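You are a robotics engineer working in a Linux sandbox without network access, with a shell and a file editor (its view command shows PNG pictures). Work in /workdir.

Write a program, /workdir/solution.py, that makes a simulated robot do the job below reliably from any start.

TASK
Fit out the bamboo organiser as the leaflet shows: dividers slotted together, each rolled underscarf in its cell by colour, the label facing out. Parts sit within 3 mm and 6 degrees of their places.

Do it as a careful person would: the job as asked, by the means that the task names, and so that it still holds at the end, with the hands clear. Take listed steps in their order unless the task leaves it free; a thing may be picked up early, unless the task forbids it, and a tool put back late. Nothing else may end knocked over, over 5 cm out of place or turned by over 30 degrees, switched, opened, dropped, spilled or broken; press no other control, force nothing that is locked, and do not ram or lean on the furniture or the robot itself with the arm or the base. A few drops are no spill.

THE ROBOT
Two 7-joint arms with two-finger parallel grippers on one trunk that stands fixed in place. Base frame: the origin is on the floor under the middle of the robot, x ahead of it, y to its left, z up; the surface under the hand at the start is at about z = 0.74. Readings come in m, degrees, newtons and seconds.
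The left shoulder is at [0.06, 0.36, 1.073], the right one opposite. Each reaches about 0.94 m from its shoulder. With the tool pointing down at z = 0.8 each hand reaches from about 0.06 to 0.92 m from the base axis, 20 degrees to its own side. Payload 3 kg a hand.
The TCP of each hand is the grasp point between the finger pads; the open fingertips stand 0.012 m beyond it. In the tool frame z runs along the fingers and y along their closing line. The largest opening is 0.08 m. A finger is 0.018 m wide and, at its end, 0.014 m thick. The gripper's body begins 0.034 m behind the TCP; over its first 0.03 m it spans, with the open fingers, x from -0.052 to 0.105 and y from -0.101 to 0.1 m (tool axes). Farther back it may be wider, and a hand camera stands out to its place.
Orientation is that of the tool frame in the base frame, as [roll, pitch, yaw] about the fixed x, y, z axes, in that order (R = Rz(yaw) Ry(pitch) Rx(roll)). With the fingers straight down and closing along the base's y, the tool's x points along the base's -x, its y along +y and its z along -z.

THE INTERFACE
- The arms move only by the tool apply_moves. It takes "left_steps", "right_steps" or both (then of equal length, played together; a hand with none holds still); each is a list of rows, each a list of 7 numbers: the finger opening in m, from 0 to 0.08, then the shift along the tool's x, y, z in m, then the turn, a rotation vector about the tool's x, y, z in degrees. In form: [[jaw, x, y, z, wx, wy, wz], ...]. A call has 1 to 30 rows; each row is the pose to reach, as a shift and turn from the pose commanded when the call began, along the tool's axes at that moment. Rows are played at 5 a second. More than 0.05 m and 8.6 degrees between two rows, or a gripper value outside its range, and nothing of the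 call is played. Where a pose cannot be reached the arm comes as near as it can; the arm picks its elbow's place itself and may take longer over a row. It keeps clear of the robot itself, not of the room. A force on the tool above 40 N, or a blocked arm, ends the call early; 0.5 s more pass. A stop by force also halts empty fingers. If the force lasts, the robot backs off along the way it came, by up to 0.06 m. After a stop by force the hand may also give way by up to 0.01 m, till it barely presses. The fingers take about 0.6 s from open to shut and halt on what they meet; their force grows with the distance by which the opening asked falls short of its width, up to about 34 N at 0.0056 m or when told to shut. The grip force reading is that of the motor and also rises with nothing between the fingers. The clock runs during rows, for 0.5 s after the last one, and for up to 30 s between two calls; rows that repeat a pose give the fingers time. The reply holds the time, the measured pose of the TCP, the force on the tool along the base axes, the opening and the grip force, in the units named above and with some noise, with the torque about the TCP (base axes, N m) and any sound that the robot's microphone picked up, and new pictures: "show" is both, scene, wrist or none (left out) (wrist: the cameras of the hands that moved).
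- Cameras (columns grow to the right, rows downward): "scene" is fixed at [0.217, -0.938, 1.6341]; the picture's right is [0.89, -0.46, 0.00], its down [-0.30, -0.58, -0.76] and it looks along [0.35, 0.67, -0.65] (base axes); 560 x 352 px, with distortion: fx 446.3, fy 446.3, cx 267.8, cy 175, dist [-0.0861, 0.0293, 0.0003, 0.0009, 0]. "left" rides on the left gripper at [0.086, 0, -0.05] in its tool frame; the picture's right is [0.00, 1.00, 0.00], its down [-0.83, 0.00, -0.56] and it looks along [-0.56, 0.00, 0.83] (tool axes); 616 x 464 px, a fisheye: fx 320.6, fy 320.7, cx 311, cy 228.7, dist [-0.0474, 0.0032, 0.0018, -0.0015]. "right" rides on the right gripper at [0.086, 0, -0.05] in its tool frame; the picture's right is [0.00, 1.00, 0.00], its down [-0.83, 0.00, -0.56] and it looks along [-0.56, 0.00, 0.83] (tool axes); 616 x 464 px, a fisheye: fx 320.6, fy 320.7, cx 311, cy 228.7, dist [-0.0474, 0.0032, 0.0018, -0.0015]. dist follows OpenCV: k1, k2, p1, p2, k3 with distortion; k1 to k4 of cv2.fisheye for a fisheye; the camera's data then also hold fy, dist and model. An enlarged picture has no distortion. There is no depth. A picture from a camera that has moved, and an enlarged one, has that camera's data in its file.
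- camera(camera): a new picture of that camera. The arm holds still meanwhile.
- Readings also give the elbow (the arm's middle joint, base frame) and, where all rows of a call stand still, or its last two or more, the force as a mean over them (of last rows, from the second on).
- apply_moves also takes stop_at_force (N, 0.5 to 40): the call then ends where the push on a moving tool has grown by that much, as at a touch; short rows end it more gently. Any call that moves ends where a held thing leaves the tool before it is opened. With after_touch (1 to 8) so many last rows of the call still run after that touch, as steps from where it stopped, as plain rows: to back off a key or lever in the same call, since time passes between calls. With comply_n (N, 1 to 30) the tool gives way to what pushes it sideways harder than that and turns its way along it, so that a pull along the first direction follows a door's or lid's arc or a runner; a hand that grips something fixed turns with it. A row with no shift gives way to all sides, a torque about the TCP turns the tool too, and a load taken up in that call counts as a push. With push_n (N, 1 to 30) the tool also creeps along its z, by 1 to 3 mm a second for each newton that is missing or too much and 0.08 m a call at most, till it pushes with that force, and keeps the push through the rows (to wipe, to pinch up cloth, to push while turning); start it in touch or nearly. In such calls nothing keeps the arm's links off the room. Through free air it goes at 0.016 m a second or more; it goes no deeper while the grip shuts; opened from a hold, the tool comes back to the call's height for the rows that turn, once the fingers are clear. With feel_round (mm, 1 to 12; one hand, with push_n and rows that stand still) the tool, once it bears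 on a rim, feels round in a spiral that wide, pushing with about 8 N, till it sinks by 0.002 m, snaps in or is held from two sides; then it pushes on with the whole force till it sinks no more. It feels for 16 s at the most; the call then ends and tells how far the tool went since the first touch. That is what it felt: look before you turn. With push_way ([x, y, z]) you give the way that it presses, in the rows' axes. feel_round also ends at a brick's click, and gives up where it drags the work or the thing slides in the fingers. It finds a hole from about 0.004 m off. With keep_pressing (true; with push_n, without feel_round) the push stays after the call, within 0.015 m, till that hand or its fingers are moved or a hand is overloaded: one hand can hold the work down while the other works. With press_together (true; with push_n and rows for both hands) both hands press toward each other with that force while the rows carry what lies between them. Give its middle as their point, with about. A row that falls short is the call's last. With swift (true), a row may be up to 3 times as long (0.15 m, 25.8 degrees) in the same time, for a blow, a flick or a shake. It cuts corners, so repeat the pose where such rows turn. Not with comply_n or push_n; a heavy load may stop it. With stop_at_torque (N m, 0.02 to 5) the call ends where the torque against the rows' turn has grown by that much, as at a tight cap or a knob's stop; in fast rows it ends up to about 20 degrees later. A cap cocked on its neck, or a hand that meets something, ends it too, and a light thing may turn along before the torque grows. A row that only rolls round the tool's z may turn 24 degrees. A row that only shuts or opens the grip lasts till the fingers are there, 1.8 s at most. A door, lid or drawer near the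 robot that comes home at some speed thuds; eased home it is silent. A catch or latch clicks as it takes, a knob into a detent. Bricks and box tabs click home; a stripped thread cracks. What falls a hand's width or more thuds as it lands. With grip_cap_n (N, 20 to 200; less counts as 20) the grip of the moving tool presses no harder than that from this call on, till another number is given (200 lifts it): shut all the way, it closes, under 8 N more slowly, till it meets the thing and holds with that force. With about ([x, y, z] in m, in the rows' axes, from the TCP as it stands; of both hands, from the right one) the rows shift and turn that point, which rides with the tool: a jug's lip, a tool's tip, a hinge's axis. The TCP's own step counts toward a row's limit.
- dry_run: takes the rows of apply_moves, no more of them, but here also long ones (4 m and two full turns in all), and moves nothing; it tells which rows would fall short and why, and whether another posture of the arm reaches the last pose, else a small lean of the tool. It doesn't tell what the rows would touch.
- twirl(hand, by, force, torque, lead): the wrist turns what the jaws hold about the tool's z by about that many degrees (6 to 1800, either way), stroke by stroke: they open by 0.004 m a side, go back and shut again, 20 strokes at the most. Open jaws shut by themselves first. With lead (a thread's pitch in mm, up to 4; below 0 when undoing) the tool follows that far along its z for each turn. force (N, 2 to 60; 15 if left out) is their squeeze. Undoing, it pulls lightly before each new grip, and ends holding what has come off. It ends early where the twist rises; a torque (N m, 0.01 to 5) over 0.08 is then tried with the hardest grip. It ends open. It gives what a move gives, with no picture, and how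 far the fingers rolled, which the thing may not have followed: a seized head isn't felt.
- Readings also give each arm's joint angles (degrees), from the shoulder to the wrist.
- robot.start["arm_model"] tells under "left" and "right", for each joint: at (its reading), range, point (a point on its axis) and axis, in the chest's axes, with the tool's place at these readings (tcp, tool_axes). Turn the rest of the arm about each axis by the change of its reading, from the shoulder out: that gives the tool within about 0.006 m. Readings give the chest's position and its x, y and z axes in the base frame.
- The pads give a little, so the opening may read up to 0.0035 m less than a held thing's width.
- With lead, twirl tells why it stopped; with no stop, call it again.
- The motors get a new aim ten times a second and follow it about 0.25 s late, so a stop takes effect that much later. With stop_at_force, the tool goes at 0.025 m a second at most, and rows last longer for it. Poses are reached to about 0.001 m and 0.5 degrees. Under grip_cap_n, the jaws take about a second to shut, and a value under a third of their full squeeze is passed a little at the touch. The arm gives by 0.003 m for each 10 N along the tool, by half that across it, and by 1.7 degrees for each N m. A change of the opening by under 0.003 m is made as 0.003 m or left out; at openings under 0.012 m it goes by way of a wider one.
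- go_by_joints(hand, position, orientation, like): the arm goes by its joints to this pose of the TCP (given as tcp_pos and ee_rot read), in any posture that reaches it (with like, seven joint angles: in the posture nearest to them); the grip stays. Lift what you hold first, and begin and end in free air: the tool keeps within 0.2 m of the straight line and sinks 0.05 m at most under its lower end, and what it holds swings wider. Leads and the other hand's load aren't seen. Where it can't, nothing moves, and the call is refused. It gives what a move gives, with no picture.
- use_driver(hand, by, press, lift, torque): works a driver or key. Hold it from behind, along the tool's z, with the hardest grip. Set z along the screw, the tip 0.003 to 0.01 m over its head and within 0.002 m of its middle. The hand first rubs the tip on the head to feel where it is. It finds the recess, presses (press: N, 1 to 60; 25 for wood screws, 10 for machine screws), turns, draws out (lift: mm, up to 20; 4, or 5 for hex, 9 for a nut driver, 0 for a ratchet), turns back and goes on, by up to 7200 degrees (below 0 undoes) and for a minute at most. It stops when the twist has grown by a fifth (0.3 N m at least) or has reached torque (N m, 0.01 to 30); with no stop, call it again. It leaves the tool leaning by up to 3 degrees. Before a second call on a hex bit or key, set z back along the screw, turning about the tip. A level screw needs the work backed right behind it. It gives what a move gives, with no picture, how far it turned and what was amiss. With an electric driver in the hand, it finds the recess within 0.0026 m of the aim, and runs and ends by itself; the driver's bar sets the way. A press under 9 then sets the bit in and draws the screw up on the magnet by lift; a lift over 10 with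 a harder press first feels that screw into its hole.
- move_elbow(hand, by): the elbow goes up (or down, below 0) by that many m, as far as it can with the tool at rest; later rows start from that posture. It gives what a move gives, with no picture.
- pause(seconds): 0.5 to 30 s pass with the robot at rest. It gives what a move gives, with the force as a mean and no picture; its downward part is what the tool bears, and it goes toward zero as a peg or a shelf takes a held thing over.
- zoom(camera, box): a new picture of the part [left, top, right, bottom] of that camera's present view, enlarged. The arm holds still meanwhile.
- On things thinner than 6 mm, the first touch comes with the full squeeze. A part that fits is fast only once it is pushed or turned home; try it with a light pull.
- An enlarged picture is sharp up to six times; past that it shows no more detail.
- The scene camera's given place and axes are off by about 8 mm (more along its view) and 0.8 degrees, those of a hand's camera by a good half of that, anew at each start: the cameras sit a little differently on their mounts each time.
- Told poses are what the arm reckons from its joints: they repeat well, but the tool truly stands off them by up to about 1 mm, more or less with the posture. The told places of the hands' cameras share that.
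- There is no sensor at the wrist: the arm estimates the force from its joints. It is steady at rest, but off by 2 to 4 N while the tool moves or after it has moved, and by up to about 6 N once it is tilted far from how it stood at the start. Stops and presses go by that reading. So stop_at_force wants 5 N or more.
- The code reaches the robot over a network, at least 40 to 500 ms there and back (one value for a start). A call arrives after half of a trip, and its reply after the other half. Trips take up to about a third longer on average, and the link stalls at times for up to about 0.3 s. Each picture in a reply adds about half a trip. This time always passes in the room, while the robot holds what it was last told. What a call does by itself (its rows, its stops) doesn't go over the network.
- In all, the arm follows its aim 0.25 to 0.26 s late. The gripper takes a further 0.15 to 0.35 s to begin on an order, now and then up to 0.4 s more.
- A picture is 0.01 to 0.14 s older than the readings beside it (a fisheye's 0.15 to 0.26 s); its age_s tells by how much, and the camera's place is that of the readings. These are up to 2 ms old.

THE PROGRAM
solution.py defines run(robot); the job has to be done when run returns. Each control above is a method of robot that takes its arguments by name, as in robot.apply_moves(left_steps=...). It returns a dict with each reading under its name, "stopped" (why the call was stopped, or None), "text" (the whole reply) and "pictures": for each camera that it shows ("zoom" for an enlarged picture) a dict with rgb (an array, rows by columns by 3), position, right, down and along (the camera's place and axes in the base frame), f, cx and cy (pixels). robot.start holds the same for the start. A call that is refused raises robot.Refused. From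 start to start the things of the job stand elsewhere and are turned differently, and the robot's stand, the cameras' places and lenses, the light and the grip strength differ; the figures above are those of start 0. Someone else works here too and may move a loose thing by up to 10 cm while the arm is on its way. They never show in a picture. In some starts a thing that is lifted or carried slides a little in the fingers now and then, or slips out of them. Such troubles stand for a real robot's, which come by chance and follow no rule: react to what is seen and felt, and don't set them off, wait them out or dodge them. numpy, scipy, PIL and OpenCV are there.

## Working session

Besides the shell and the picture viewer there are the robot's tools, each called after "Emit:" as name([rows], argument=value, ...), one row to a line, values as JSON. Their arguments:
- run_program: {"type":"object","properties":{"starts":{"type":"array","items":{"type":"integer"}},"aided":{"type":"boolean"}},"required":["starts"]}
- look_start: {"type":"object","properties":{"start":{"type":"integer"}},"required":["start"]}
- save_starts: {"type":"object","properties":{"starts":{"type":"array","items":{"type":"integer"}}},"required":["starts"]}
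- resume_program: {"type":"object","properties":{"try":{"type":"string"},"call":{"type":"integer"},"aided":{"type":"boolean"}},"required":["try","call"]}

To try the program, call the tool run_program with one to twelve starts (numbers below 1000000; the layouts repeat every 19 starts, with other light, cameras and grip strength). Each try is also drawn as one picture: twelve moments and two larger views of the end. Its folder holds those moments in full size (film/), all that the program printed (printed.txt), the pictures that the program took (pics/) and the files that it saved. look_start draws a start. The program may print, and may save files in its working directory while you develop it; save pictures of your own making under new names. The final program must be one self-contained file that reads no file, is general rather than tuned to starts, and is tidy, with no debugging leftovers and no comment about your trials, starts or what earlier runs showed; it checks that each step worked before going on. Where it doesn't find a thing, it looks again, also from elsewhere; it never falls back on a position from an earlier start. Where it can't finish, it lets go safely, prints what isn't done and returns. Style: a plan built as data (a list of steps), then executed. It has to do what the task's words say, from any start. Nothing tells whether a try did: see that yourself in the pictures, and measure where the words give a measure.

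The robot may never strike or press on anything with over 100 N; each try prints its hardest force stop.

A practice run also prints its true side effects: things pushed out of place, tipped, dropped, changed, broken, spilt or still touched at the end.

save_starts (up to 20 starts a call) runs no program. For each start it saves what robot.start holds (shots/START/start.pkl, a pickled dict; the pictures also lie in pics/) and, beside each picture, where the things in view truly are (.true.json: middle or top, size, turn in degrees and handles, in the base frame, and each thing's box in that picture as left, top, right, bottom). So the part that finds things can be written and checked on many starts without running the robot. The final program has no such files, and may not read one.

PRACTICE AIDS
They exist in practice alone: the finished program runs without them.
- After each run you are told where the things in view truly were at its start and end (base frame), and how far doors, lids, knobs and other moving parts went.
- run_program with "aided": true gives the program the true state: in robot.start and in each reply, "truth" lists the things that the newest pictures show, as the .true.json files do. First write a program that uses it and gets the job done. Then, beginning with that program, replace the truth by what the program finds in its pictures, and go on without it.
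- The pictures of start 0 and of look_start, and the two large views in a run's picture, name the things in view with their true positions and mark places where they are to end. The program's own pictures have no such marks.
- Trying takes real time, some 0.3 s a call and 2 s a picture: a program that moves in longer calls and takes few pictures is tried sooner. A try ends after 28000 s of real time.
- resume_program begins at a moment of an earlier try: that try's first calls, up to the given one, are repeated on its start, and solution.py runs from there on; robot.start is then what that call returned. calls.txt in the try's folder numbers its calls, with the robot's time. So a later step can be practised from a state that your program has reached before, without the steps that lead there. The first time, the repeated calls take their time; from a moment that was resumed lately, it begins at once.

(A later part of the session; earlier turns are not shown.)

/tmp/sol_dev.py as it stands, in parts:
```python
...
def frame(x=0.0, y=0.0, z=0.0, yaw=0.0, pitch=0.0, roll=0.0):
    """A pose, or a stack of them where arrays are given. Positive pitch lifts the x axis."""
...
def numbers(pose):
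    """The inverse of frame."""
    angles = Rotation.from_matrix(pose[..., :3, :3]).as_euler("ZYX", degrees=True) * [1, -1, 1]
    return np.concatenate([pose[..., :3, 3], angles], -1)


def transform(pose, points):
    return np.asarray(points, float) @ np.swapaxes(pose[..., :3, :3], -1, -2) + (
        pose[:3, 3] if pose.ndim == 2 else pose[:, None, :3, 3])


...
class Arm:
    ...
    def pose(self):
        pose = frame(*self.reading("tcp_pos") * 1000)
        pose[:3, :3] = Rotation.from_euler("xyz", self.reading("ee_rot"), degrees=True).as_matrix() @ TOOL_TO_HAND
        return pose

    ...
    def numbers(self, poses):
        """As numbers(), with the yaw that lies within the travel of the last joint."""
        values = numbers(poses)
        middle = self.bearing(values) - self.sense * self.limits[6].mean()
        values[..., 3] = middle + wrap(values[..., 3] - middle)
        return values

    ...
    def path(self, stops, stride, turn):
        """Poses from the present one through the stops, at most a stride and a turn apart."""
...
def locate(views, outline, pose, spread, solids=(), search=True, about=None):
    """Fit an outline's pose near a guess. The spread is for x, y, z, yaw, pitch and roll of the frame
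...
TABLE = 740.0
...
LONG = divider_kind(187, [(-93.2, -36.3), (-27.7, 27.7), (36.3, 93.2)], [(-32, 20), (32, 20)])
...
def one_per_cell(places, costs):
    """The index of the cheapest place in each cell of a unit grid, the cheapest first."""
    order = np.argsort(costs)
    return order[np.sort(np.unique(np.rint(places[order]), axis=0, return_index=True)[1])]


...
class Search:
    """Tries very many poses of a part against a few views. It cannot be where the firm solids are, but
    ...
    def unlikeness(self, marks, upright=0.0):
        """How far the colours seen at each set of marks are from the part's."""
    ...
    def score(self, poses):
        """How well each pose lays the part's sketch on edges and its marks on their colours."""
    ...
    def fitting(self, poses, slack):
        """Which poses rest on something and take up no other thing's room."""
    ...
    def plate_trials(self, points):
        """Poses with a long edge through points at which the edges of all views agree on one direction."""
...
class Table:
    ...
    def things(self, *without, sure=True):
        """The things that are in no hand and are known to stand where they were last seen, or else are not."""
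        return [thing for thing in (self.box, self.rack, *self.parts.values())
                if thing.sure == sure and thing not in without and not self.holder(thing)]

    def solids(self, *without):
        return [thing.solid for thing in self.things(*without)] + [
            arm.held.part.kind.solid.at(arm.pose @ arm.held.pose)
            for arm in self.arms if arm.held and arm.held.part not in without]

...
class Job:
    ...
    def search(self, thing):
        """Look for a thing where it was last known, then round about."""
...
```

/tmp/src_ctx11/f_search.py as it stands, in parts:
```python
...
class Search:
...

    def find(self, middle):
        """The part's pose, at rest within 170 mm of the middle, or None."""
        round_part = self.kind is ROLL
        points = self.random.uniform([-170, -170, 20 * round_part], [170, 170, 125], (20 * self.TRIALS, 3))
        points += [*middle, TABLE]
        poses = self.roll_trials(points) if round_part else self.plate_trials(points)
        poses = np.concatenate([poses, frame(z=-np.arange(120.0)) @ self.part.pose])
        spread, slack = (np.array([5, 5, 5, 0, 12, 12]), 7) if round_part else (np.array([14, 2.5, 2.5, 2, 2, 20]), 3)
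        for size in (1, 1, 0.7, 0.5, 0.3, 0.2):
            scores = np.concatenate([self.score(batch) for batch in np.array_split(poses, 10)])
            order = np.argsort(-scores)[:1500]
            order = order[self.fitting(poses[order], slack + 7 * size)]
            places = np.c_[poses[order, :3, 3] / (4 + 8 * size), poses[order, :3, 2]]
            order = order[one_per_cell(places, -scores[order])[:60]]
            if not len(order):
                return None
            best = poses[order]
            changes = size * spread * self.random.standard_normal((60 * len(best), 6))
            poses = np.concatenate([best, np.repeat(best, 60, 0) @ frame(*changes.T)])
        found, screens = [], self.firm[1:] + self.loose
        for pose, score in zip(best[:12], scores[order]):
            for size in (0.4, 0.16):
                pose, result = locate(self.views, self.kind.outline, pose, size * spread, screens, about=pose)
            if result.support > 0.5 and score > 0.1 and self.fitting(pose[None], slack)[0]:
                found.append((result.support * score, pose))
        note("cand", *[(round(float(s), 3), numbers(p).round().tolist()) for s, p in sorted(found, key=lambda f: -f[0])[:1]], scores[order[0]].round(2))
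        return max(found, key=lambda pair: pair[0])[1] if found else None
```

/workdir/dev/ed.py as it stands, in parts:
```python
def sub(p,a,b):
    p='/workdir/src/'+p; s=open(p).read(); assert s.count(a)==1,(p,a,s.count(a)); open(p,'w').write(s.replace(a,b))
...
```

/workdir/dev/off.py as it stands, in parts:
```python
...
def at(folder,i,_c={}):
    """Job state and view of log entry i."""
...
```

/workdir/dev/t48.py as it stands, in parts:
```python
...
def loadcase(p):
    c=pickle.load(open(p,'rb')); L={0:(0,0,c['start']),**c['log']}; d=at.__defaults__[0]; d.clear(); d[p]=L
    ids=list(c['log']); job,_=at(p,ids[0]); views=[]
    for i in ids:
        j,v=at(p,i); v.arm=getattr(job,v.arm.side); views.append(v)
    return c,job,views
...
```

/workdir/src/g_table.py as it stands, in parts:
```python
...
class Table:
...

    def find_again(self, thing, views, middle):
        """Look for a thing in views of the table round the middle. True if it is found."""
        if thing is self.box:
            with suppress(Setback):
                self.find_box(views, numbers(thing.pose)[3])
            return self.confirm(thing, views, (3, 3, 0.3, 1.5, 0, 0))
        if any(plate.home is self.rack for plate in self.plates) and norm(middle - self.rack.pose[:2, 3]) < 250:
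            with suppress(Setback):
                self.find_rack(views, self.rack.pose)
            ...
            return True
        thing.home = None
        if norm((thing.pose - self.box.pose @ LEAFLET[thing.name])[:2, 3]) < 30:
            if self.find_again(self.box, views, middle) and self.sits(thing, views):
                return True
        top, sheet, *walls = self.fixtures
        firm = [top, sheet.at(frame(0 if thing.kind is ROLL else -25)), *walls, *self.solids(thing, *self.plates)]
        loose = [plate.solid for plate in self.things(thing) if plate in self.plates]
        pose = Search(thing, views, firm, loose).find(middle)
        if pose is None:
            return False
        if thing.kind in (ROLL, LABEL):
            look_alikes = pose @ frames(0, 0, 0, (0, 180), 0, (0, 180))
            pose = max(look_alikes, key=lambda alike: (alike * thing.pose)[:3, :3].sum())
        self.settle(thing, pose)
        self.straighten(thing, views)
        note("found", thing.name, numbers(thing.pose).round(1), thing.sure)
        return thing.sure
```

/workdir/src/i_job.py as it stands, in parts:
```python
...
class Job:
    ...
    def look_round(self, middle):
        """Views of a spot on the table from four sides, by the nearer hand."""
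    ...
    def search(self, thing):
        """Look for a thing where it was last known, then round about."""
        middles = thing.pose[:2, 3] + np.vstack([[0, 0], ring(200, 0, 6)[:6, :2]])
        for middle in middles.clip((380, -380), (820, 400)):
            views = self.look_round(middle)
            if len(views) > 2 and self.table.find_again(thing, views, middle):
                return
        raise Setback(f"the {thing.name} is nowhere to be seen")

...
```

View /tmp/m.png

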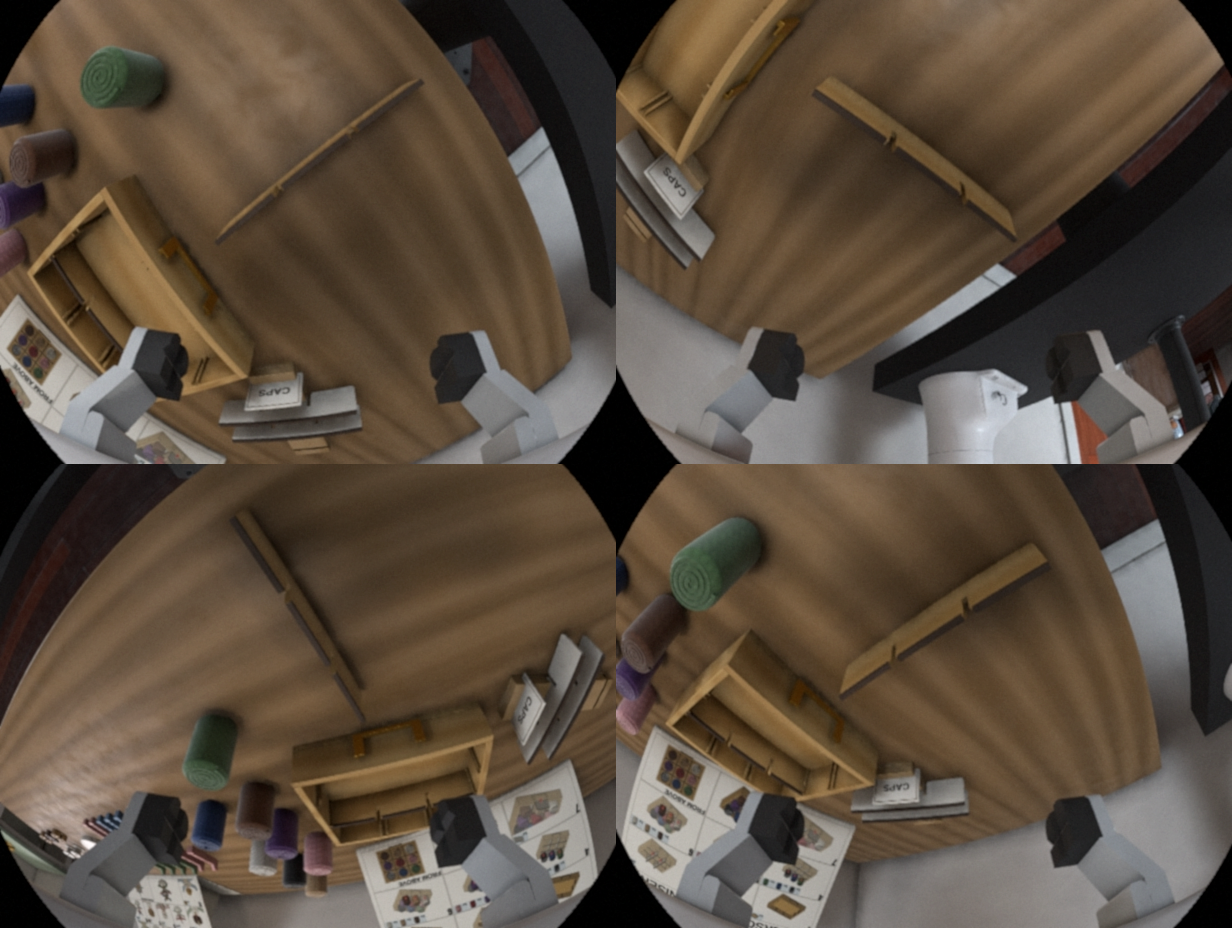

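```bash
cd /workdir/dev; sed -n 50,80p off.py; cat > /tmp/t1.py <<'E'
import sys; sys.path.insert(0,'/workdir/dev')
from off import *
f='/workdir/runs/055_start142'
vs=[]
for i in (85,87,89,91):
    job,v=at(f,i); vs.append(v)
T=job.table; part=T.parts['first long divider']
print(numbers(part.pose))
top,sheet,*walls=T.fixtures
firm=[top,sheet.at(frame(-25)),*walls,*T.solids(part,*T.plates)]
loose=[p.solid for p in T.things(part) if p in T.plates]
S=Search(part,vs,firm,loose)
true=frame(399,40,760,-1)
P=np.array([part.pose,true,frame(z=1)@part.pose,frame(z=-1)@part.pose])
print(S.score(P),S.unlikeness(transform(P,LONG.marks),1-abs(P[:,2:3,1:2])),S.fitting(P,3))
for p in P[:2]:
    for size in (0.4,0.16):
        p,r=locate(vs,LONG.outline,p,size*np.array([14,2.5,2.5,2,2,20]),firm[1:]+loose,about=p); print(numbers(p),r.support,r.count)
for dx in (-24,-16,-8,0,8,16,24):
    g=part.pose@frame(dx); p,r=locate(vs,LONG.outline,g,(4,2,0.3,1.5,0,0),T.solids(part),about=g); print(dx,numbers(p),r.support)
E
python /tmp/t1.py
```

```text
def at(folder,i,_c={}):
    """Job state and view of log entry i."""
    if folder not in _c: _c.clear(); _c[folder]=pickle.load(open(folder+'/log.pkl','rb'))
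    L=_c[folder]; rb=Rb(); rb.start=L[0][2]
    st=L[i][3]
    job=Job.__new__(Job); link=Link(rb); job.left,job.right=job.arms=Arm(link,'left'),Arm(link,'right'); T=job.table=Table(job.arms); job.planner=Planner(T); job.views=[]
    by={t.name:t for t in [T.box,T.rack,*T.parts.values()]}
    for n,(p,su,h) in st['things'].items(): by[n].pose,by[n].sure,by[n].home=p,su,by.get(h)
    T.fixtures=[Solid(*f) for f in st['fix']]
    for a in job.arms:
        a.mount,a.tint,a.elbow_limit,a.jaw,h=st['arms'][a.side]; a.held=h and Hold(by[h[0]],h[1],h[2])
    r=L[i][2]; link.readings=r; v=None
    for a in job.arms:
        if a.side in r.get('pictures',{}):
            v=View(r['pictures'][a.side],a); v.rgb=r['pictures'][a.side]['rgb']; v.truth=r.get('truth'); v.i=i
    return job,v
def pics(folder):
    L=pickle.load(open(folder+'/log.pkl','rb'))
    return [i for i,e in enumerate(L) if i and e[2].get('pictures')]
[400.  40. 760.   0.  -0.   0.]
[0.16 0.16 0.15 0.16] [0.16 0.15 0.16 0.16] [ True  True  True  True]
[398.87  40.24 760.27  -0.88  -0.18  -1.15] 0.5856107473373413 916
[398.85  40.13 760.23  -0.94  -0.15  -0.84] 0.6595120429992676 916
[398.85  40.13 760.09  -0.96  -0.14  -0.77] 0.6636050939559937 916
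[398.85  39.9  760.16  -0.93  -0.12  -0.09] 0.5625262260437012 916
-24 [377.29  40.24 760.12  -0.95  -0.     0.  ] 0.39789026975631714
-16 [392.16  39.98 760.13  -0.95  -0.     0.  ] 0.44898155331611633
-8 [398.75  39.88 760.11  -0.94  -0.     0.  ] 0.567806601524353
0 [398.81  39.89 760.11  -0.94  -0.     0.  ] 0.5777122974395752
8 [398.88  39.88 760.11  -0.94  -0.     0.  ] 0.5678395628929138
16 [414.28  39.63 760.1   -0.92  -0.     0.  ] 0.41837114095687866
24 [422.84  39.5  760.09  -0.92  -0.     0.  ] 0.39749059081077576
```

```bash
cd /workdir/dev; ls -t | head -70 | tr '\n' ' '; grep -l "Search\|find_again" *.py | xargs ls -lt | head; du -sh ../runs; ls ../runs/*/log.pkl | wc -l; df -h /workdir | tail -1
```

```text
lev.py exp10.py t88.py t87.py t86.py t85.py t84.py t83.py tr4.py tr3.py exp9.py t82.py t81.py t80.py t79.py t78.py t77.py t76.py holdset.py exp8.py f156.py swing.py t75.py t74.py t73.py e5.py e4.py t72.py tr2.py t71.py e3.py t70.py e2.py t69.py e1.py t68.py t67.py t66.py t65.py t64.py t63.py t62.py t61.py judge.py judge2.py t60.py t53.py t59.py t58.py t57.py t56.py x_plates.py t55.py mkres.py t54.py drop.py t52.py t51.py t50.py t49.py t48.py cs mkcases.py found.py x_edge.py t42.py t47.py t46.py t45.py x_rolls.py -rw-r--r-- 1 agent agent   823 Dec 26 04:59 t86.py
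-rw-r--r-- 1 agent agent 10801 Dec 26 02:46 e2.py
-rw-r--r-- 1 agent agent  1028 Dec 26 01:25 t55.py
-rw-r--r-- 1 agent agent   918 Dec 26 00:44 t51.py
-rw-r--r-- 1 agent agent   869 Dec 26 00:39 t50.py
-rw-r--r-- 1 agent agent  1236 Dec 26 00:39 t49.py
-rw-r--r-- 1 agent agent  1317 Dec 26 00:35 t48.py
-rw-r--r-- 1 agent agent   949 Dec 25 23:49 t44.py
13G	../runs
170
/dev/vda        252G   15G   67G  18% /
```

```bash
cd /workdir/dev; cat t55.py; echo ------; cat mkcases.py; echo ------; cat found.py; ls cs | wc -l; ls cs | head -5
```

```text
from off import *
import sol_dev
sol_dev.note=lambda *a: print('   ',*a)
for run,base,ids in (('029_start95','020_start95',range(4,13)),('030_start94','020_start94',range(3,12))):
    f='/workdir/runs/'+run; L=pickle.load(open(f+'/log.pkl','rb')); L[0]=pickle.load(open('/workdir/runs/'+base+'/log.pkl','rb'))[0]
    d=at.__defaults__[0]; d.clear(); d[f]=L
    ids=[i for i in ids if L[i][2].get('pictures')]; job,_=at(f,ids[0]); views=[]
    for i in ids:
        j,v=at(f,i); v.arm=getattr(job,v.arm.side); views.append(v)
    T=job.table; p=T.parts['label']; print(run,ids,numbers(T.rack.pose),p.home and p.home.name,[(t['centre'],t['yaw'],t['tilt']) for t in views[0].truth if 'label' in t['name'] or 'rack' in t['name']])
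    p.sure=False; print(T.find_again(p,views,p.pose[:2,3]),numbers(p.pose),numbers(T.rack.pose))
    mont([draw(v,[(LABEL.outline,p.pose)],2,150/np.percentile(v.rgb,95)).crop((450,250,800,550)) for v in views],4,'/tmp/m%s.png'%run[-2:])
mont([Image.open('/tmp/m95.png'),Image.open('/tmp/m94.png')],1)
------
from off import *
def word(n): return 'rolled' if 'roll' in n else 'long' if 'long' in n else 'short divider' if 'short' in n else 'label'
out=[]
for f in sorted(glob.glob('/workdir/runs/'+sys.argv[1])):
    L=pickle.load(open(f+'/log.pkl','rb')); group=[]; last=None
    for i,e in enumerate(L):
        if i<27 or not e[2].get('pictures') or e[3]['step'].startswith('survey'): continue
        un=[n for n,(p,s,h) in e[3]['things'].items() if not s and not any(a[4] and a[4][0]==n for a in e[3]['arms'].values())]
        side=list(e[2]['pictures'])[0]
        if not un or e[2][side+'_tcp_pos'][2]<0.885 or e[3]['arms'][side][4]: group=[]; last=None; continue
        if un[0]!=last: group=[]; k=0; last=un[0]
        group.append(i)
        if len(group)==4:
            pose=e[3]['things'][last][0]; mid=(pose[:2,3]+np.vstack([[0,0],ring(200,0,6)[:6,:2]])).clip((380,-380),(820,400))[k%7]
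            truth={(t['name'],tuple(np.round(t['centre'],2))):t for j in group for t in L[j][2]['truth']}
            known=[p for n,(p,s,h) in e[3]['things'].items() if s and n not in('box','rack') and word(n)==word(last)]
            free=[t for t in truth.values() if word(last) in t['name'] and all(norm(np.array(t['centre'])*1000-p[:3,3])>9 for p in known)]
            free.sort(key=lambda t:norm(np.array(t['centre'][:2])*1000-mid))
            c=dict(name=last,mid=mid,start=L[0][2],log={j:L[j] for j in group},truth=free[0] if free else None)
            c['start']={k_:v for k_,v in c['start'].items() if k_!='pictures'}
            pickle.dump(c,open('/workdir/dev/cs/%s_%s_%03d.pkl'%(f[14:17],f.split('start')[1],group[0]),'wb'))
            group=[]; k+=1
------
import sys,glob,re,numpy as np
for f in sorted(glob.glob('/workdir/runs/%s_start*'%sys.argv[1])):
    print('==',f[-3:])
    for l in open(f+'/notes.txt'):
        if 'found' in l:
            a,b=l.split('['); print('  ',a.replace(' found','').replace(' divider',''),np.array(b.split(']')[0].split(),float).round().astype(int).tolist())
68
017_76_077.pkl
017_76_094.pkl
017_77_045.pkl
017_77_095.pkl
017_78_040.pkl
```

```bash
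cd /workdir/dev; cat t51.py; echo; cat t50.py; ls cs | tr '\n' ' '
```

```text
from t48 import *
ims=[]
for key in sys.argv[1:]:
    c,job,views=loadcase('/workdir/dev/cs/%s.pkl'%key); T=job.table; part=T.parts[c['name']]; t=c['truth']
    firm=T.fixtures[:2]+T.solids(part,*T.plates); loose=[p.solid for p in T.things(part) if p in T.plates]; S=Search(part,views,firm,loose)
    tc=np.array(t['centre'])*1000
    P=frames(*tc,range(0,360,3),t['tilt'],0); sc=S.score(P); p=P[sc.argmax()]
    pose,res=locate(views,part.kind.outline,p,[2,2,2,0,4,4],firm[1:]+loose,about=p)
    print(key,c['mid'],'score',sc.max().round(2),'gap',[round(part.kind.solid.gaps(p[None],[f])[0],1) for f in T.fixtures[:2]],[(n.name[:9],g) for n in T.things(part) if (g:=round(part.kind.solid.gaps(p[None],[n.solid])[0],1))<4],'support',round(res.support,2),res.count,numbers(inv(p)@pose).round(1))
    ims+=[draw(v,[(part.kind.outline,p)],1,150/np.percentile(v.rgb,95)).crop((130,40,500,340)) for v in views]
mont(ims,4)

from t48 import *
for p in sorted(glob.glob('/workdir/dev/cs/*.pkl')):
    c=pickle.load(open(p,'rb'))
    if 'divider' not in c['name'] or not c['truth']: continue
    t=c['truth']; tc=np.array(t['centre'])*1000
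    if abs(tc[:2]-c['mid']).max()>150: continue
    c,job,views=loadcase(p); T=job.table; part=T.parts[c['name']]
    firm=T.fixtures[:2]+T.solids(part,*T.plates); loose=[p.solid for p in T.things(part) if p in T.plates]; S=Search(part,views,firm,loose)
    P=frames(*tc,t['yaw'],0,(t['tilt'],-t['tilt'])); sc=S.score(P); q=P[sc.argmax()]
    A=[];B=[]
    for s in S.sightings:
        px,seen,_=s.read(transform(q,part.kind.marks)); col=s.view.sample(px)-s.view.arm.tint
        A+=list(col[:6][seen[:6]]); B+=list(col[6:][seen[6:]])
    if A and B: print(p[-14:-4],c['name'][6:12],'nz %.2f'%abs(q[2,1]),'sc %.2f'%sc.max(),np.median(A,0),np.median(B,0))
017_76_077.pkl 017_76_094.pkl 017_77_045.pkl 017_77_095.pkl 017_78_040.pkl 017_78_076.pkl 017_79_045.pkl 017_79_125.pkl 017_80_075.pkl 017_80_092.pkl 017_81_042.pkl 017_81_050.pkl 017_81_066.pkl 017_81_097.pkl 017_82_042.pkl 017_82_070.pkl 017_83_042.pkl 018_84_117.pkl 018_84_159.pkl 018_84_188.pkl 018_84_217.pkl 018_84_271.pkl 018_85_056.pkl 018_85_175.pkl 018_85_203.pkl 018_85_217.pkl 018_85_281.pkl 018_85_296.pkl 018_85_304.pkl 018_85_313.pkl 018_85_321.pkl 018_85_330.pkl 018_87_114.pkl 018_87_168.pkl 018_87_279.pkl 018_87_342.pkl 018_88_112.pkl 018_88_174.pkl 018_88_202.pkl 018_88_278.pkl 018_89_091.pkl 018_89_149.pkl 018_89_157.pkl 018_89_168.pkl 020_90_041.pkl 020_90_085.pkl 020_90_117.pkl 020_90_163.pkl 020_91_062.pkl 020_91_077.pkl 020_91_110.pkl 020_92_044.pkl 020_92_091.pkl 020_92_099.pkl 020_93_042.pkl 020_94_042.pkl 020_95_043.pkl 020_95_076.pkl 020_95_109.pkl 020_95_117.pkl 020_95_125.pkl 020_95_133.pkl 020_95_149.pkl 020_95_157.pkl 020_95_171.pkl 020_95_180.pkl 020_95_204.pkl 020_95_249.pkl 
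```

```bash
cd /workdir/dev; cat t48.py; echo; cat t49.py; for r in 041 045 046 052 053 054 055; do grep -c found ../runs/${r}_*/notes.txt | awk -F: '{s+=$2} END {print s}'; done
```

```text
from off import *
import off, sol_dev, re
def loadcase(p):
    c=pickle.load(open(p,'rb')); L={0:(0,0,c['start']),**c['log']}; d=at.__defaults__[0]; d.clear(); d[p]=L
    ids=list(c['log']); job,_=at(p,ids[0]); views=[]
    for i in ids:
        j,v=at(p,i); v.arm=getattr(job,v.arm.side); views.append(v)
    return c,job,views
def one(p):
    c,job,views=loadcase(p); T=job.table; part=T.parts[c['name']]; t0=time.time(); t=c['truth']; N=[]
    sol_dev.note=lambda *a: N.append(a) if a[0]=='cand' else None
    ok=T.find_again(part,views,c['mid']); tc=np.array(t['centre'])*1000 if t else np.full(3,np.nan)
    near=abs(tc[:2]-c['mid']).max()<150; err=norm(part.pose[:3,3]-tc)
    verdict=('ok' if err<4 else 'WRONG') if ok else ('MISS' if near else 'none')
    return '%s %-5s %s true %s %s/%s found %s %.0fs %s'%(p[-14:-4],verdict,c['name'][:12],tc.round(),t and t['yaw'],t and t['tilt'],numbers(part.pose).round() if ok else '',time.time()-t0,[(n[1][0],float(n[-1])) if len(n)>2 else float(n[-1]) for n in N])
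if __name__=='__main__':
    from multiprocessing import Pool
    P=[p for p in sorted(glob.glob('/workdir/dev/cs/*.pkl')) if re.search(sys.argv[1],p[-14:]+pickle.load(open(p,'rb'))['name'])]
    with Pool(2) as pool:
        for s in pool.imap(one,P): print(re.sub(r'\. +|\.(?=\])',' ',s),flush=True)

from t48 import *
ims=[]
for key in sys.argv[1:]:
    c,job,views=loadcase('/workdir/dev/cs/%s.pkl'%key); T=job.table; part=T.parts[c['name']]; t=c['truth']
    firm=T.fixtures[:2]+T.solids(part,*T.plates); loose=[p.solid for p in T.things(part) if p in T.plates]; S=Search(part,views,firm,loose)
    tc=np.array(t['centre'])*1000
    P=frames(*tc,t['yaw'],0,(t['tilt'],-t['tilt'])); sc=S.score(P); p=P[sc.argmax()]
    Q=p@frame(*(np.random.randn(3000,6)*[1,1,1,.7,.7,3]).T); sq=S.score(Q); q=Q[sq.argmax()]
    pose,res=locate(views,part.kind.outline,q,[2,.5,.5,.4,.4,3],firm[1:]+loose,about=q)
    marks=S.unlikeness(transform(p[None],part.kind.marks))
    print(key,'score',sc.round(2),sq.max().round(2),'marks',marks.mean().round(2),'gap',[(n.name[:9],g) for n in T.things(part) if (g:=round(part.kind.solid.gaps(p[None],[n.solid])[0],1))<4],'support',round(res.support,2),res.count,numbers(inv(p)@pose).round(1))
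    for s in S.sightings:
        px,seen,_=s.read(transform(p,part.kind.marks)); col=s.view.sample(px)-s.view.arm.tint
        print('   ',seen.sum(),np.median(col[:6],0),np.median(col[6:],0))
    ims+=[draw(v,[(part.kind.outline,p)],1,150/np.percentile(v.rgb,95)).crop((130,40,500,340)) for v in views]
mont(ims,4)
10
3

12
10
24
7grep: ../runs/046_*/notes.txt: No such file or directory
```

```bash
cd /workdir/dev; sed -i "s/if not un or e\[2\]/if not un or un[0] in ('box','rack') or e[2]/" mkcases.py; for r in '035_*' '041_*' '045_*' '053_*' '054_*' '055_start142'; do python mkcases.py "$r" 2>&1 | tail -1; done; ls cs | wc -l; ls cs | grep -v '^01\|^020' | tr '\n' ' '; sed -i 's/p\[-14:-4\]/os.path.basename(p)[:-4]/; s/p\[-14:\]/os.path.basename(p)/' t48.py
```

```text
FileNotFoundError: [Errno 2] No such file or directory: '/workdir/runs/035_start102/log.pkl'
133
041_118_108.pkl 041_118_160.pkl 041_123_041.pkl 041_123_049.pkl 041_123_065.pkl 041_123_103.pkl 041_123_111.pkl 041_123_119.pkl 041_123_134.pkl 041_123_142.pkl 041_123_150.pkl 041_123_161.pkl 041_123_169.pkl 041_123_177.pkl 041_123_192.pkl 041_123_200.pkl 041_123_208.pkl 041_123_223.pkl 041_127_105.pkl 045_132_216.pkl 045_132_228.pkl 045_136_172.pkl 053_141_089.pkl 053_141_186.pkl 053_147_089.pkl 053_147_172.pkl 053_147_256.pkl 053_147_337.pkl 053_156_089.pkl 053_156_167.pkl 053_156_244.pkl 053_156_314.pkl 054_143_063.pkl 054_143_130.pkl 054_143_198.pkl 054_143_266.pkl 054_145_066.pkl 054_145_131.pkl 054_145_197.pkl 054_145_262.pkl 054_147_062.pkl 054_147_143.pkl 054_147_206.pkl 054_150_067.pkl 054_150_156.pkl 054_150_224.pkl 054_152_066.pkl 054_152_131.pkl 054_152_199.pkl 054_152_266.pkl 054_156_061.pkl 054_156_097.pkl 054_156_133.pkl 054_156_195.pkl 054_156_256.pkl 054_156_316.pkl 055_142_085.pkl 055_142_098.pkl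 055_142_107.pkl 055_142_142.pkl 055_142_150.pkl 055_142_158.pkl 055_142_166.pkl 055_142_174.pkl 055_142_212.pkl 
```

```bash
cd /workdir/dev; export OMP_NUM_THREADS=1 OPENBLAS_NUM_THREADS=1; time python t48.py divider > /tmp/b0.txt; awk '{print $2}' /tmp/b0.txt | sort | uniq -c; grep -v ' ok \| none ' /tmp/b0.txt | cut -c1-190
```

```text
      5 MISS
      7 WRONG
     12 none
     78 ok
041_123_041 MISS  second long  true [664 214 763 ] -25.0/63 found  10s [(0.073, 0.15)]
041_123_119 WRONG first long d true [662 325 765 ] -17.0/0 found [663 324 760 -17 -0 0 ] 10s [(0.115, 0.21)]
041_123_134 MISS  first long d true [664 325 765 ] -17.0/0 found  10s [0.18]
041_123_150 WRONG first long d true [664 325 765 ] -17.0/0 found [667 334 769 -17 -0 32 ] 10s [(0.093, 0.18)]
041_123_161 MISS  first long d true [664 325 765 ] -17.0/0 found  10s [0.17]
041_123_177 WRONG first long d true [664 325 765 ] -17.0/0 found [667 334 769 -17 -0 30 ] 10s [(0.094, 0.17)]
041_123_192 MISS  first long d true [666 326 765 ] -19.0/0 found  10s [0.16]
041_123_208 MISS  first long d true [666 326 765 ] -19.0/0 found  10s [0.21]
041_123_223 WRONG first long d true [667 327 765 ] -21.0/0 found [671 335 765 -21 -0 29 ] 10s [(0.086, 0.15)]
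055_142_085 WRONG first long d true [399 40 760 ] -1.0/0 found [ 561 215 825 -161 24 113 ] 8s [(0.091, 0.18)]
055_142_107 WRONG first long d true [399 40 760 ] -1.0/0 found [648 134 772 169 -0 171 ] 9s [(0.058, 0.12)]
055_142_166 WRONG first long d true [399 40 760 ] -1.0/0 found [696 36 809 84 4 -49 ] 8s [(0.081, 0.15)]
real	7m40.484s
user	15m4.005s
sys	0m6.076s
```

```bash
cd /workdir/dev; grep ' ok ' /tmp/b0.txt | python -c "
import sys,re
R=[]
for l in sys.stdin:
    m=re.search(r'\[\((\d\.\d+), (\d\.\d+)\)\]',l)
    if m: R.append((float(m.group(1)),float(m.group(2)),l[:70]))
R.sort()
for r in R[:14]: print(r)
print(len(R),[r[0] for r in R[14::6]])
"; grep ' none ' /tmp/b0.txt | cut -c1-120
```

```text
(0.107, 0.16, '020_95_043 ok    second long  true [601 228 760 ] -9.0/0 found [600 22')
(0.112, 0.18, '020_92_099 ok    first long d true [717 376 763 ] -19.0/72 found [717 ')
(0.121, 0.17, '017_82_042 ok    second long  true [686 278 776 ] -3.0/11 found [686 2')
(0.121, 0.19, '041_123_065 ok    second long  true [675 233 767 ] -16.0/84 found [675')
(0.124, 0.17, '017_77_045 ok    second long  true [590 169 760 ] 6.0/0 found [590 169')
(0.131, 0.17, '054_147_062 ok    second long  true [389 0 760 ] 0.0/0 found [389 1 76')
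(0.131, 0.18, '017_77_095 ok    second short true [637 230 777 ] 16.0/0 found [637 23')
(0.131, 0.21, '017_83_042 ok    second long  true [518 434 774 ] -7.0/40 found [519 4')
(0.135, 0.18, '054_143_130 ok    first long d true [435 80 760 ] 0.0/0 found [435 80 ')
(0.136, 0.2, '053_147_172 ok    first long d true [408 80 760 ] -180.0/0 found [408 ')
(0.138, 0.18, '054_145_131 ok    first long d true [396 39 760 ] 0.0/0 found [396 38 ')
(0.138, 0.2, '020_95_076 ok    first long d true [638 122 792 ] -16.0/16 found [638 ')
(0.142, 0.17, '054_145_066 ok    second long  true [390 40 760 ] 0.0/0 found [391 39 ')
(0.142, 0.18, '020_90_085 ok    first long d true [588 417 777 ] 9.0/0 found [588 417')
76 [0.143, 0.149, 0.159, 0.165, 0.179, 0.186, 0.198, 0.204, 0.216, 0.237, 0.281]
020_95_117 none  second short true [605 93 791 ] -99.0/90 found  8s [0.09]
020_95_157 none  second short true [591 93 791 ] -90.0/89 found  8s [0.09]
020_95_180 none  second short true [591 93 791 ] -90.0/89 found  9s [0.1]
041_123_049 none  second long  true [664 214 763 ] -25.0/63 found  9s [0.14]
041_123_111 none  first long d true [662 325 765 ] -17.0/0 found  9s [0.13]
041_123_142 none  first long d true [664 325 765 ] -17.0/0 found  10s [0.14]
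041_123_169 none  first long d true [664 325 765 ] -17.0/0 found  9s [0.14]
041_123_200 none  first long d true [666 326 765 ] -19.0/0 found  9s [0.13]
055_142_098 none  first long d true [399 40 760 ] -1.0/0 found  10s [0.13]
055_142_142 none  first long d true [399 40 760 ] -1.0/0 found  9s [0.14]
055_142_150 none  first long d true [399 40 760 ] -1.0/0 found  8s [(0.068, 0.13)]
055_142_158 none  first long d true [399 40 760 ] -1.0/0 found  9s [0.11]
```

```bash
cd /workdir/dev; cat > /tmp/t2.py <<'E'
import sys; sys.path.insert(0,'/workdir/dev')
from t48 import *
for key in sys.argv[1:]:
    c,job,views=loadcase('/workdir/dev/cs/%s.pkl'%key); T=job.table; part=T.parts[c['name']]; tc=np.array(c['truth']['centre'])*1000
    top,sheet,*walls=T.fixtures
    firm=[top,sheet.at(frame(-25)),*walls,*T.solids(part,*T.plates)]; loose=[p.solid for p in T.things(part) if p in T.plates]
    self=Search(part,views,firm,loose); middle=c['mid']
    points = self.random.uniform([-170, -170, 0], [170, 170, 125], (20 * self.TRIALS, 3))
    points += [*middle, TABLE]
    poses = self.plate_trials(points)
    poses = np.concatenate([poses, frame(z=-np.arange(120.0)) @ self.part.pose])
    spread, slack = (np.array([14, 2.5, 2.5, 2, 2, 20]), 3)
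    for size in (1, 1, 0.7, 0.5, 0.3, 0.2):
        scores = np.concatenate([self.score(batch) for batch in np.array_split(poses, 10)])
        order = np.argsort(-scores)[:1500]
        order = order[self.fitting(poses[order], slack + 7 * size)]
        places = np.c_[poses[order, :3, 3] / (4 + 8 * size), poses[order, :3, 2]]
        order = order[one_per_cell(places, -scores[order])[:60]]
        best = poses[order]
        d=norm(best[:,:3,3]-tc,axis=1); print(key,size,'ranks near truth',np.flatnonzero(d<8)[:5],scores[order][d<8][:2],'top',scores[order][[0,11,-1]])
        changes = size * spread * self.random.standard_normal((60 * len(best), 6))
        poses = np.concatenate([best, np.repeat(best, 60, 0) @ frame(*changes.T)])
    print(numbers(best[:12]).round())
E
python /tmp/t2.py 055_142_085 055_142_166 | cut -c1-150
```

```text
055_142_085 1 ranks near truth [0 4] [0.16 0.14] top [0.16 0.13 0.12]
055_142_085 1 ranks near truth [ 0 26] [0.16 0.14] top [0.16 0.15 0.13]
055_142_085 0.7 ranks near truth [7] [0.16] top [0.17 0.16 0.14]
055_142_085 0.5 ranks near truth [22] [0.16] top [0.17 0.16 0.15]
055_142_085 0.3 ranks near truth [7] [0.17] top [0.18 0.17 0.16]
055_142_085 0.2 ranks near truth [30] [0.17] top [0.18 0.17 0.17]
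[[ 564.  214.  825. -165.   23.  -68.]
 [ 558.  214.  827. -161.   24.  114.]
 [ 559.  212.  829. -159.   25.  -69.]
 [ 563.  207.  830. -158.   25.  -70.]
 [ 557.  211.  829. -161.   24.  -66.]
 [ 568.  211.  827. -156.   25.  -70.]
 [ 562.  216.  825. -164.   22.  -66.]
 [ 575.  193.  836. -162.   23.  114.]
 [ 571.  194.  836. -161.   23.  116.]
 [ 559.  209.  829. -158.   25.  -71.]
 [ 563.  216.  824. -165.   23.  -67.]
 [ 551.  209.  832. -161.   24.  -69.]]
055_142_166 1 ranks near truth [] [] top [0.13 0.11 0.09]
055_142_166 1 ranks near truth [] [] top [0.13 0.12 0.11]
055_142_166 0.7 ranks near truth [] [] top [0.14 0.13 0.12]
055_142_166 0.5 ranks near truth [] [] top [0.14 0.13 0.13]
055_142_166 0.3 ranks near truth [] [] top [0.14 0.14 0.13]
055_142_166 0.2 ranks near truth [] [] top [0.14 0.14 0.13]
[[689.  42. 812.  87.   8. -52.]
 [689.  48. 813.  86.   7. -53.]
 [697.  42. 804.  81.   2. 122.]
 [693.  43. 809.  86.   6. 127.]
 [688.  46. 813.  87.   8. -56.]
 [693.  46. 810.  84.   6. 127.]
 [693.  51. 810.  86.   7. -52.]
 [692.  49. 811.  86.   6. 127.]
 [694.  41. 809.  85.   7. 127.]
 [691.  54. 813.  87.   8. -51.]
 [692.  49. 811.  86.   7. 127.]
 [692.  60. 812.  86.   7. -54.]]
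```

```bash
cd /workdir/dev; export OMP_NUM_THREADS=1 OPENBLAS_NUM_THREADS=1; time python t48.py 'roll|label' > /tmp/b0r.txt; awk '{print $2,$3,$4,$NF,$(NF-1)}' /tmp/b0r.txt | sort | tr '\n' ';'
```

```text
none tan roll [0.09] 6s;none tan roll [0.11] 6s;none tan roll [0.12] 6s;ok black roll 0.18)] [(0.144,;ok black roll 0.19)] [(0.153,;ok black roll 0.2)] [(0.143,;ok black roll 0.21)] [(0.163,;ok black roll 0.24)] [(0.172,;ok blue roll 0.17)] [(0.132,;ok blue roll 0.17)] [(0.148,;ok blue roll 0.19)] [(0.176,;ok blue roll 0.2)] [(0.16,;ok brown roll 0.16)] [(0.102,;ok brown roll 0.22)] [(0.148,;ok green roll 0.23)] [(0.193,;ok green roll 0.25)] [(0.192,;ok green roll 0.26)] [(0.23,;ok green roll 0.29)] [(0.236,;ok pink roll 0.17)] [(0.137,;ok pink roll 0.2)] [(0.155,;ok pink roll 0.23)] [(0.184,;ok purple roll 0.25)] [(0.229,;ok purple roll 0.27)] [(0.23,;ok red roll 0.12)] [(0.091,;ok red roll 0.16)] [(0.115,;ok red roll 0.16)] [(0.12,;ok tan roll 0.16)] [(0.118,;ok tan roll 0.22)] [(0.169,;ok tan roll 0.22)] [(0.179,;ok tan roll 0.22)] [(0.204,;ok tan roll 0.25)] [(0.21,;
real	1m36.354s
user	3m6.105s
sys	0m2.129s
```

```bash
cd /workdir/dev; python - <<'E'
from ed import *
F='/workdir/src/f_search.py'
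sub(F,'''            order = order[one_per_cell(places, -scores[order])[:60]]
            if not len(order):
                return None
''','''            order = order[one_per_cell(places, -scores[order])]
            if not len(order):
                return None
            far_apart = order[one_per_cell(poses[order, :3, 3] / 50, -scores[order])[:6]]
            order = np.r_[far_apart, order[~np.isin(order, far_apart)]][:60]
''')
sub(F,'''    def find(self, middle):
        """The part's pose, at rest within 170 mm of the middle, or None."""''','''    def find(self, middle, least):
        """The part's pose at rest within 170 mm of the middle, or None if the evidence is less than the least."""''')
sub(F,'''zip(best[:12], scores[order])''','''zip(best[:14], scores[order])''')
sub(F,'''if result.support > 0.5 and score > 0.1 and self''','''if result.support > 0.5 and score > 0.1 and result.support * score > least and self''')
G='/workdir/src/g_table.py'
sub(G,'def find_again(self, thing, views, middle):','def find_again(self, thing, views, middle, least=0.0):')
sub(G,'.find(middle)\n','.find(middle, least)\n')
J='/workdir/src/i_job.py'
sub(J,'''        """Look for a thing where it was last known, then round about."""''','''        """Look for a thing where it was last known, then round about. Weak evidence counts only the second time."""''')
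sub(J,'''        for middle in middles.clip((380, -380), (820, 400)):
            views = self.look_round(middle)
            if len(views) > 2 and self.table.find_again(thing, views, middle):''','''        for least, middle in product((0.1, 0), middles.clip((380, -380), (820, 400))):
            views = self.look_round(middle)
            if len(views) > 2 and self.table.find_again(thing, views, middle, least):''')
E
grep -n "result.support \* score > least" ../src/f_search.py | awk '{print length($0)}'
export OMP_NUM_THREADS=1 OPENBLAS_NUM_THREADS=1; python t48.py '^0(1|20|55|41_118|45).*(divider|label)' > /tmp/b1.txt; awk '{print $2}' /tmp/b1.txt | sort | uniq -c; grep -v ' ok \| none ' /tmp/b1.txt | cut -c1-190; grep 055 /tmp/b1.txt | cut -c1-150
```

```text
      3 WRONG
      7 none
     42 ok
055_142_085 WRONG first long d true [399 40 760 ] -1.0/0 found [ 561 215 825 -161 24 113 ] 8s [(0.091, 0.18)]
055_142_107 WRONG first long d true [399 40 760 ] -1.0/0 found [648 134 772 169 -0 171 ] 10s [(0.058, 0.12)]
055_142_166 WRONG first long d true [399 40 760 ] -1.0/0 found [696 36 809 84 4 -49 ] 9s [(0.081, 0.15)]
055_142_085 WRONG first long d true [399 40 760 ] -1.0/0 found [ 561 215 825 -161 24 113 ] 8s [(0.091, 0.18)]
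055_142_098 none  first long d true [399 40 760 ] -1.0/0 found  10s [0.13]
055_142_107 WRONG first long d true [399 40 760 ] -1.0/0 found [648 134 772 169 -0 171 ] 10s [(0.058, 0.12)]
055_142_142 none  first long d true [399 40 760 ] -1.0/0 found  10s [0.14]
055_142_150 none  first long d true [399 40 760 ] -1.0/0 found  9s [(0.068, 0.13)]
055_142_158 none  first long d true [399 40 760 ] -1.0/0 found  9s [0.11]
055_142_166 WRONG first long d true [399 40 760 ] -1.0/0 found [696 36 809 84 4 -49 ] 9s [(0.081, 0.15)]
055_142_174 ok    first long d true [399 40 760 ] -1.0/0 found [399 39 760 -1 -0 0 ] 9s [(0.145, 0.23)]
055_142_212 ok    second short true [440 180 742 ] 0.0/90 found [441 179 742 0 -0 90 ] 9s [(0.279, 0.35)]Traceback (most recent call last):
  File "<stdin>", line 3, in <module>
  File "/workdir/dev/ed.py", line 2, in sub
    p='/workdir/src/'+p; s=open(p).read(); assert s.count(a)==1,(p,a,s.count(a)); open(p,'w').write(s.replace(a,b))
                           ~~~~^^^
FileNotFoundError: [Errno 2] No such file or directory: '/workdir/src//workdir/src/f_search.py'
```

```bash
cd /workdir/dev; python - <<'E'
from ed import *
F='f_search.py'
sub(F,'''            order = order[one_per_cell(places, -scores[order])[:60]]
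            if not len(order):
                return None
''','''            order = order[one_per_cell(places, -scores[order])]
            if not len(order):
                return None
            far_apart = order[one_per_cell(poses[order, :3, 3] / 50, -scores[order])[:6]]
            order = np.r_[far_apart, order[~np.isin(order, far_apart)]][:60]
''')
sub(F,'''    def find(self, middle):
        """The part's pose, at rest within 170 mm of the middle, or None."""''','''    def find(self, middle, least):
        """The part's pose at rest within 170 mm of the middle; None unless the evidence is more than the least."""''')
sub(F,'''zip(best[:12], scores[order])''','''zip(best[:14], scores[order])''')
sub(F,'''if result.support > 0.5 and score > 0.1 and self''','''if result.support > 0.5 and result.support * score > least and self''')
G='g_table.py'
sub(G,'def find_again(self, thing, views, middle):','def find_again(self, thing, views, middle, least=0.1):')
sub(G,'.find(middle)\n','.find(middle, least)\n')
J='i_job.py'
sub(J,'''        """Look for a thing where it was last known, then round about."""''','''        """Look for a thing where it was last known, then round about. Weak evidence counts only the second time."""''')
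sub(J,'''        for middle in middles.clip((380, -380), (820, 400)):
            views = self.look_round(middle)
            if len(views) > 2 and self.table.find_again(thing, views, middle):''','''        for least, middle in product((0.1, 0.06), middles.clip((380, -380), (820, 400))):
            views = self.look_round(middle)
            if len(views) > 2 and self.table.find_again(thing, views, middle, least):''')
E
export OMP_NUM_THREADS=1 OPENBLAS_NUM_THREADS=1; python t48.py '^0(1|20|55|41_118|45).*(divider|label)' > /tmp/b1.txt; awk '{print $2}' /tmp/b1.txt | sort | uniq -c; grep -v ' ok \| none ' /tmp/b1.txt | cut -c1-190; grep 055 /tmp/b1.txt | cut -c1-150; grep label /tmp/b1.txt | cut -c1-150
```

```text
      1 MISS
      9 none
     42 ok
055_142_085 MISS  first long d true [399 40 760 ] -1.0/0 found  9s [0.18]
055_142_085 MISS  first long d true [399 40 760 ] -1.0/0 found  9s [0.18]
055_142_098 none  first long d true [399 40 760 ] -1.0/0 found  10s [0.13]
055_142_107 none  first long d true [399 40 760 ] -1.0/0 found  10s [0.12]
055_142_142 none  first long d true [399 40 760 ] -1.0/0 found  10s [0.13]
055_142_150 none  first long d true [399 40 760 ] -1.0/0 found  9s [0.13]
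055_142_158 none  first long d true [399 40 760 ] -1.0/0 found  10s [0.11]
055_142_166 none  first long d true [399 40 760 ] -1.0/0 found  9s [0.15]
055_142_174 ok    first long d true [399 40 760 ] -1.0/0 found [399 39 760 -1 -0 0 ] 9s [(0.148, 0.24)]
055_142_212 ok    second short true [440 180 742 ] 0.0/90 found [441 179 742 0 -0 90 ] 9s [(0.274, 0.34)]
```

```bash
cd /workdir/dev; cat > /tmp/t3.py <<'E'
import sys; sys.path.insert(0,'/workdir/dev')
from t48 import *
_l=sol_dev.locate
def loc(*a,**k):
    p,r=_l(*a,**k); print('   ',numbers(p).round(),round(r.support,2),r.count); return p,r
sol_dev.locate=loc; sol_dev.note=print
c,job,views=loadcase('/workdir/dev/cs/055_142_085.pkl'); T=job.table; part=T.parts[c['name']]
print(T.find_again(part,views,c['mid'],0.06))
E
python /tmp/t3.py | awk 'NR%2==0 || /cand|found/' | cut -c1-120
```

```text
    [ 561.  217.  824. -163.   24.  -66.] 0.45 791
    [ 562.  213.  826. -165.   23.  115.] 0.54 907
    [399.  40. 760.  -1.  -0.  -0.] 0.57 916
    [ 571.  211.  825. -162.   24.  -67.] 0.46 776
    [ 568.  225.  817. -163.   24.  -67.] 0.47 762
    [ 580.  198.  830. -164.   23.  114.] 0.52 957
    [ 563.  210.  828. -158.   26.  -68.] 0.47 792
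    [ 562.  208.  829. -162.   24.  -67.] 0.44 803
    [ 560.  210.  828. -156.   26.  -70.] 0.44 798
    [ 566.  210.  826. -157.   26.  -69.] 0.48 782
    [ 556.  216.  826. -168.   22.  115.] 0.53 921
    [ 561.  215.  825. -166.   23.  115.] 0.54 903
    [ 561.  208.  829. -157.   26.  -69.] 0.48 799
    [ 569.  210.  826. -161.   24.  -67.] 0.47 779
cand (0.098, [399.0, 40.0, 760.0, -1.0, -0.0, -0.0]) 0.18
    [399.  40. 760.  -1.  -0.  -0.] 0.59 916
found first long divider [398.8  39.9 760.   -0.9  -0.   -0. ] True
True
```

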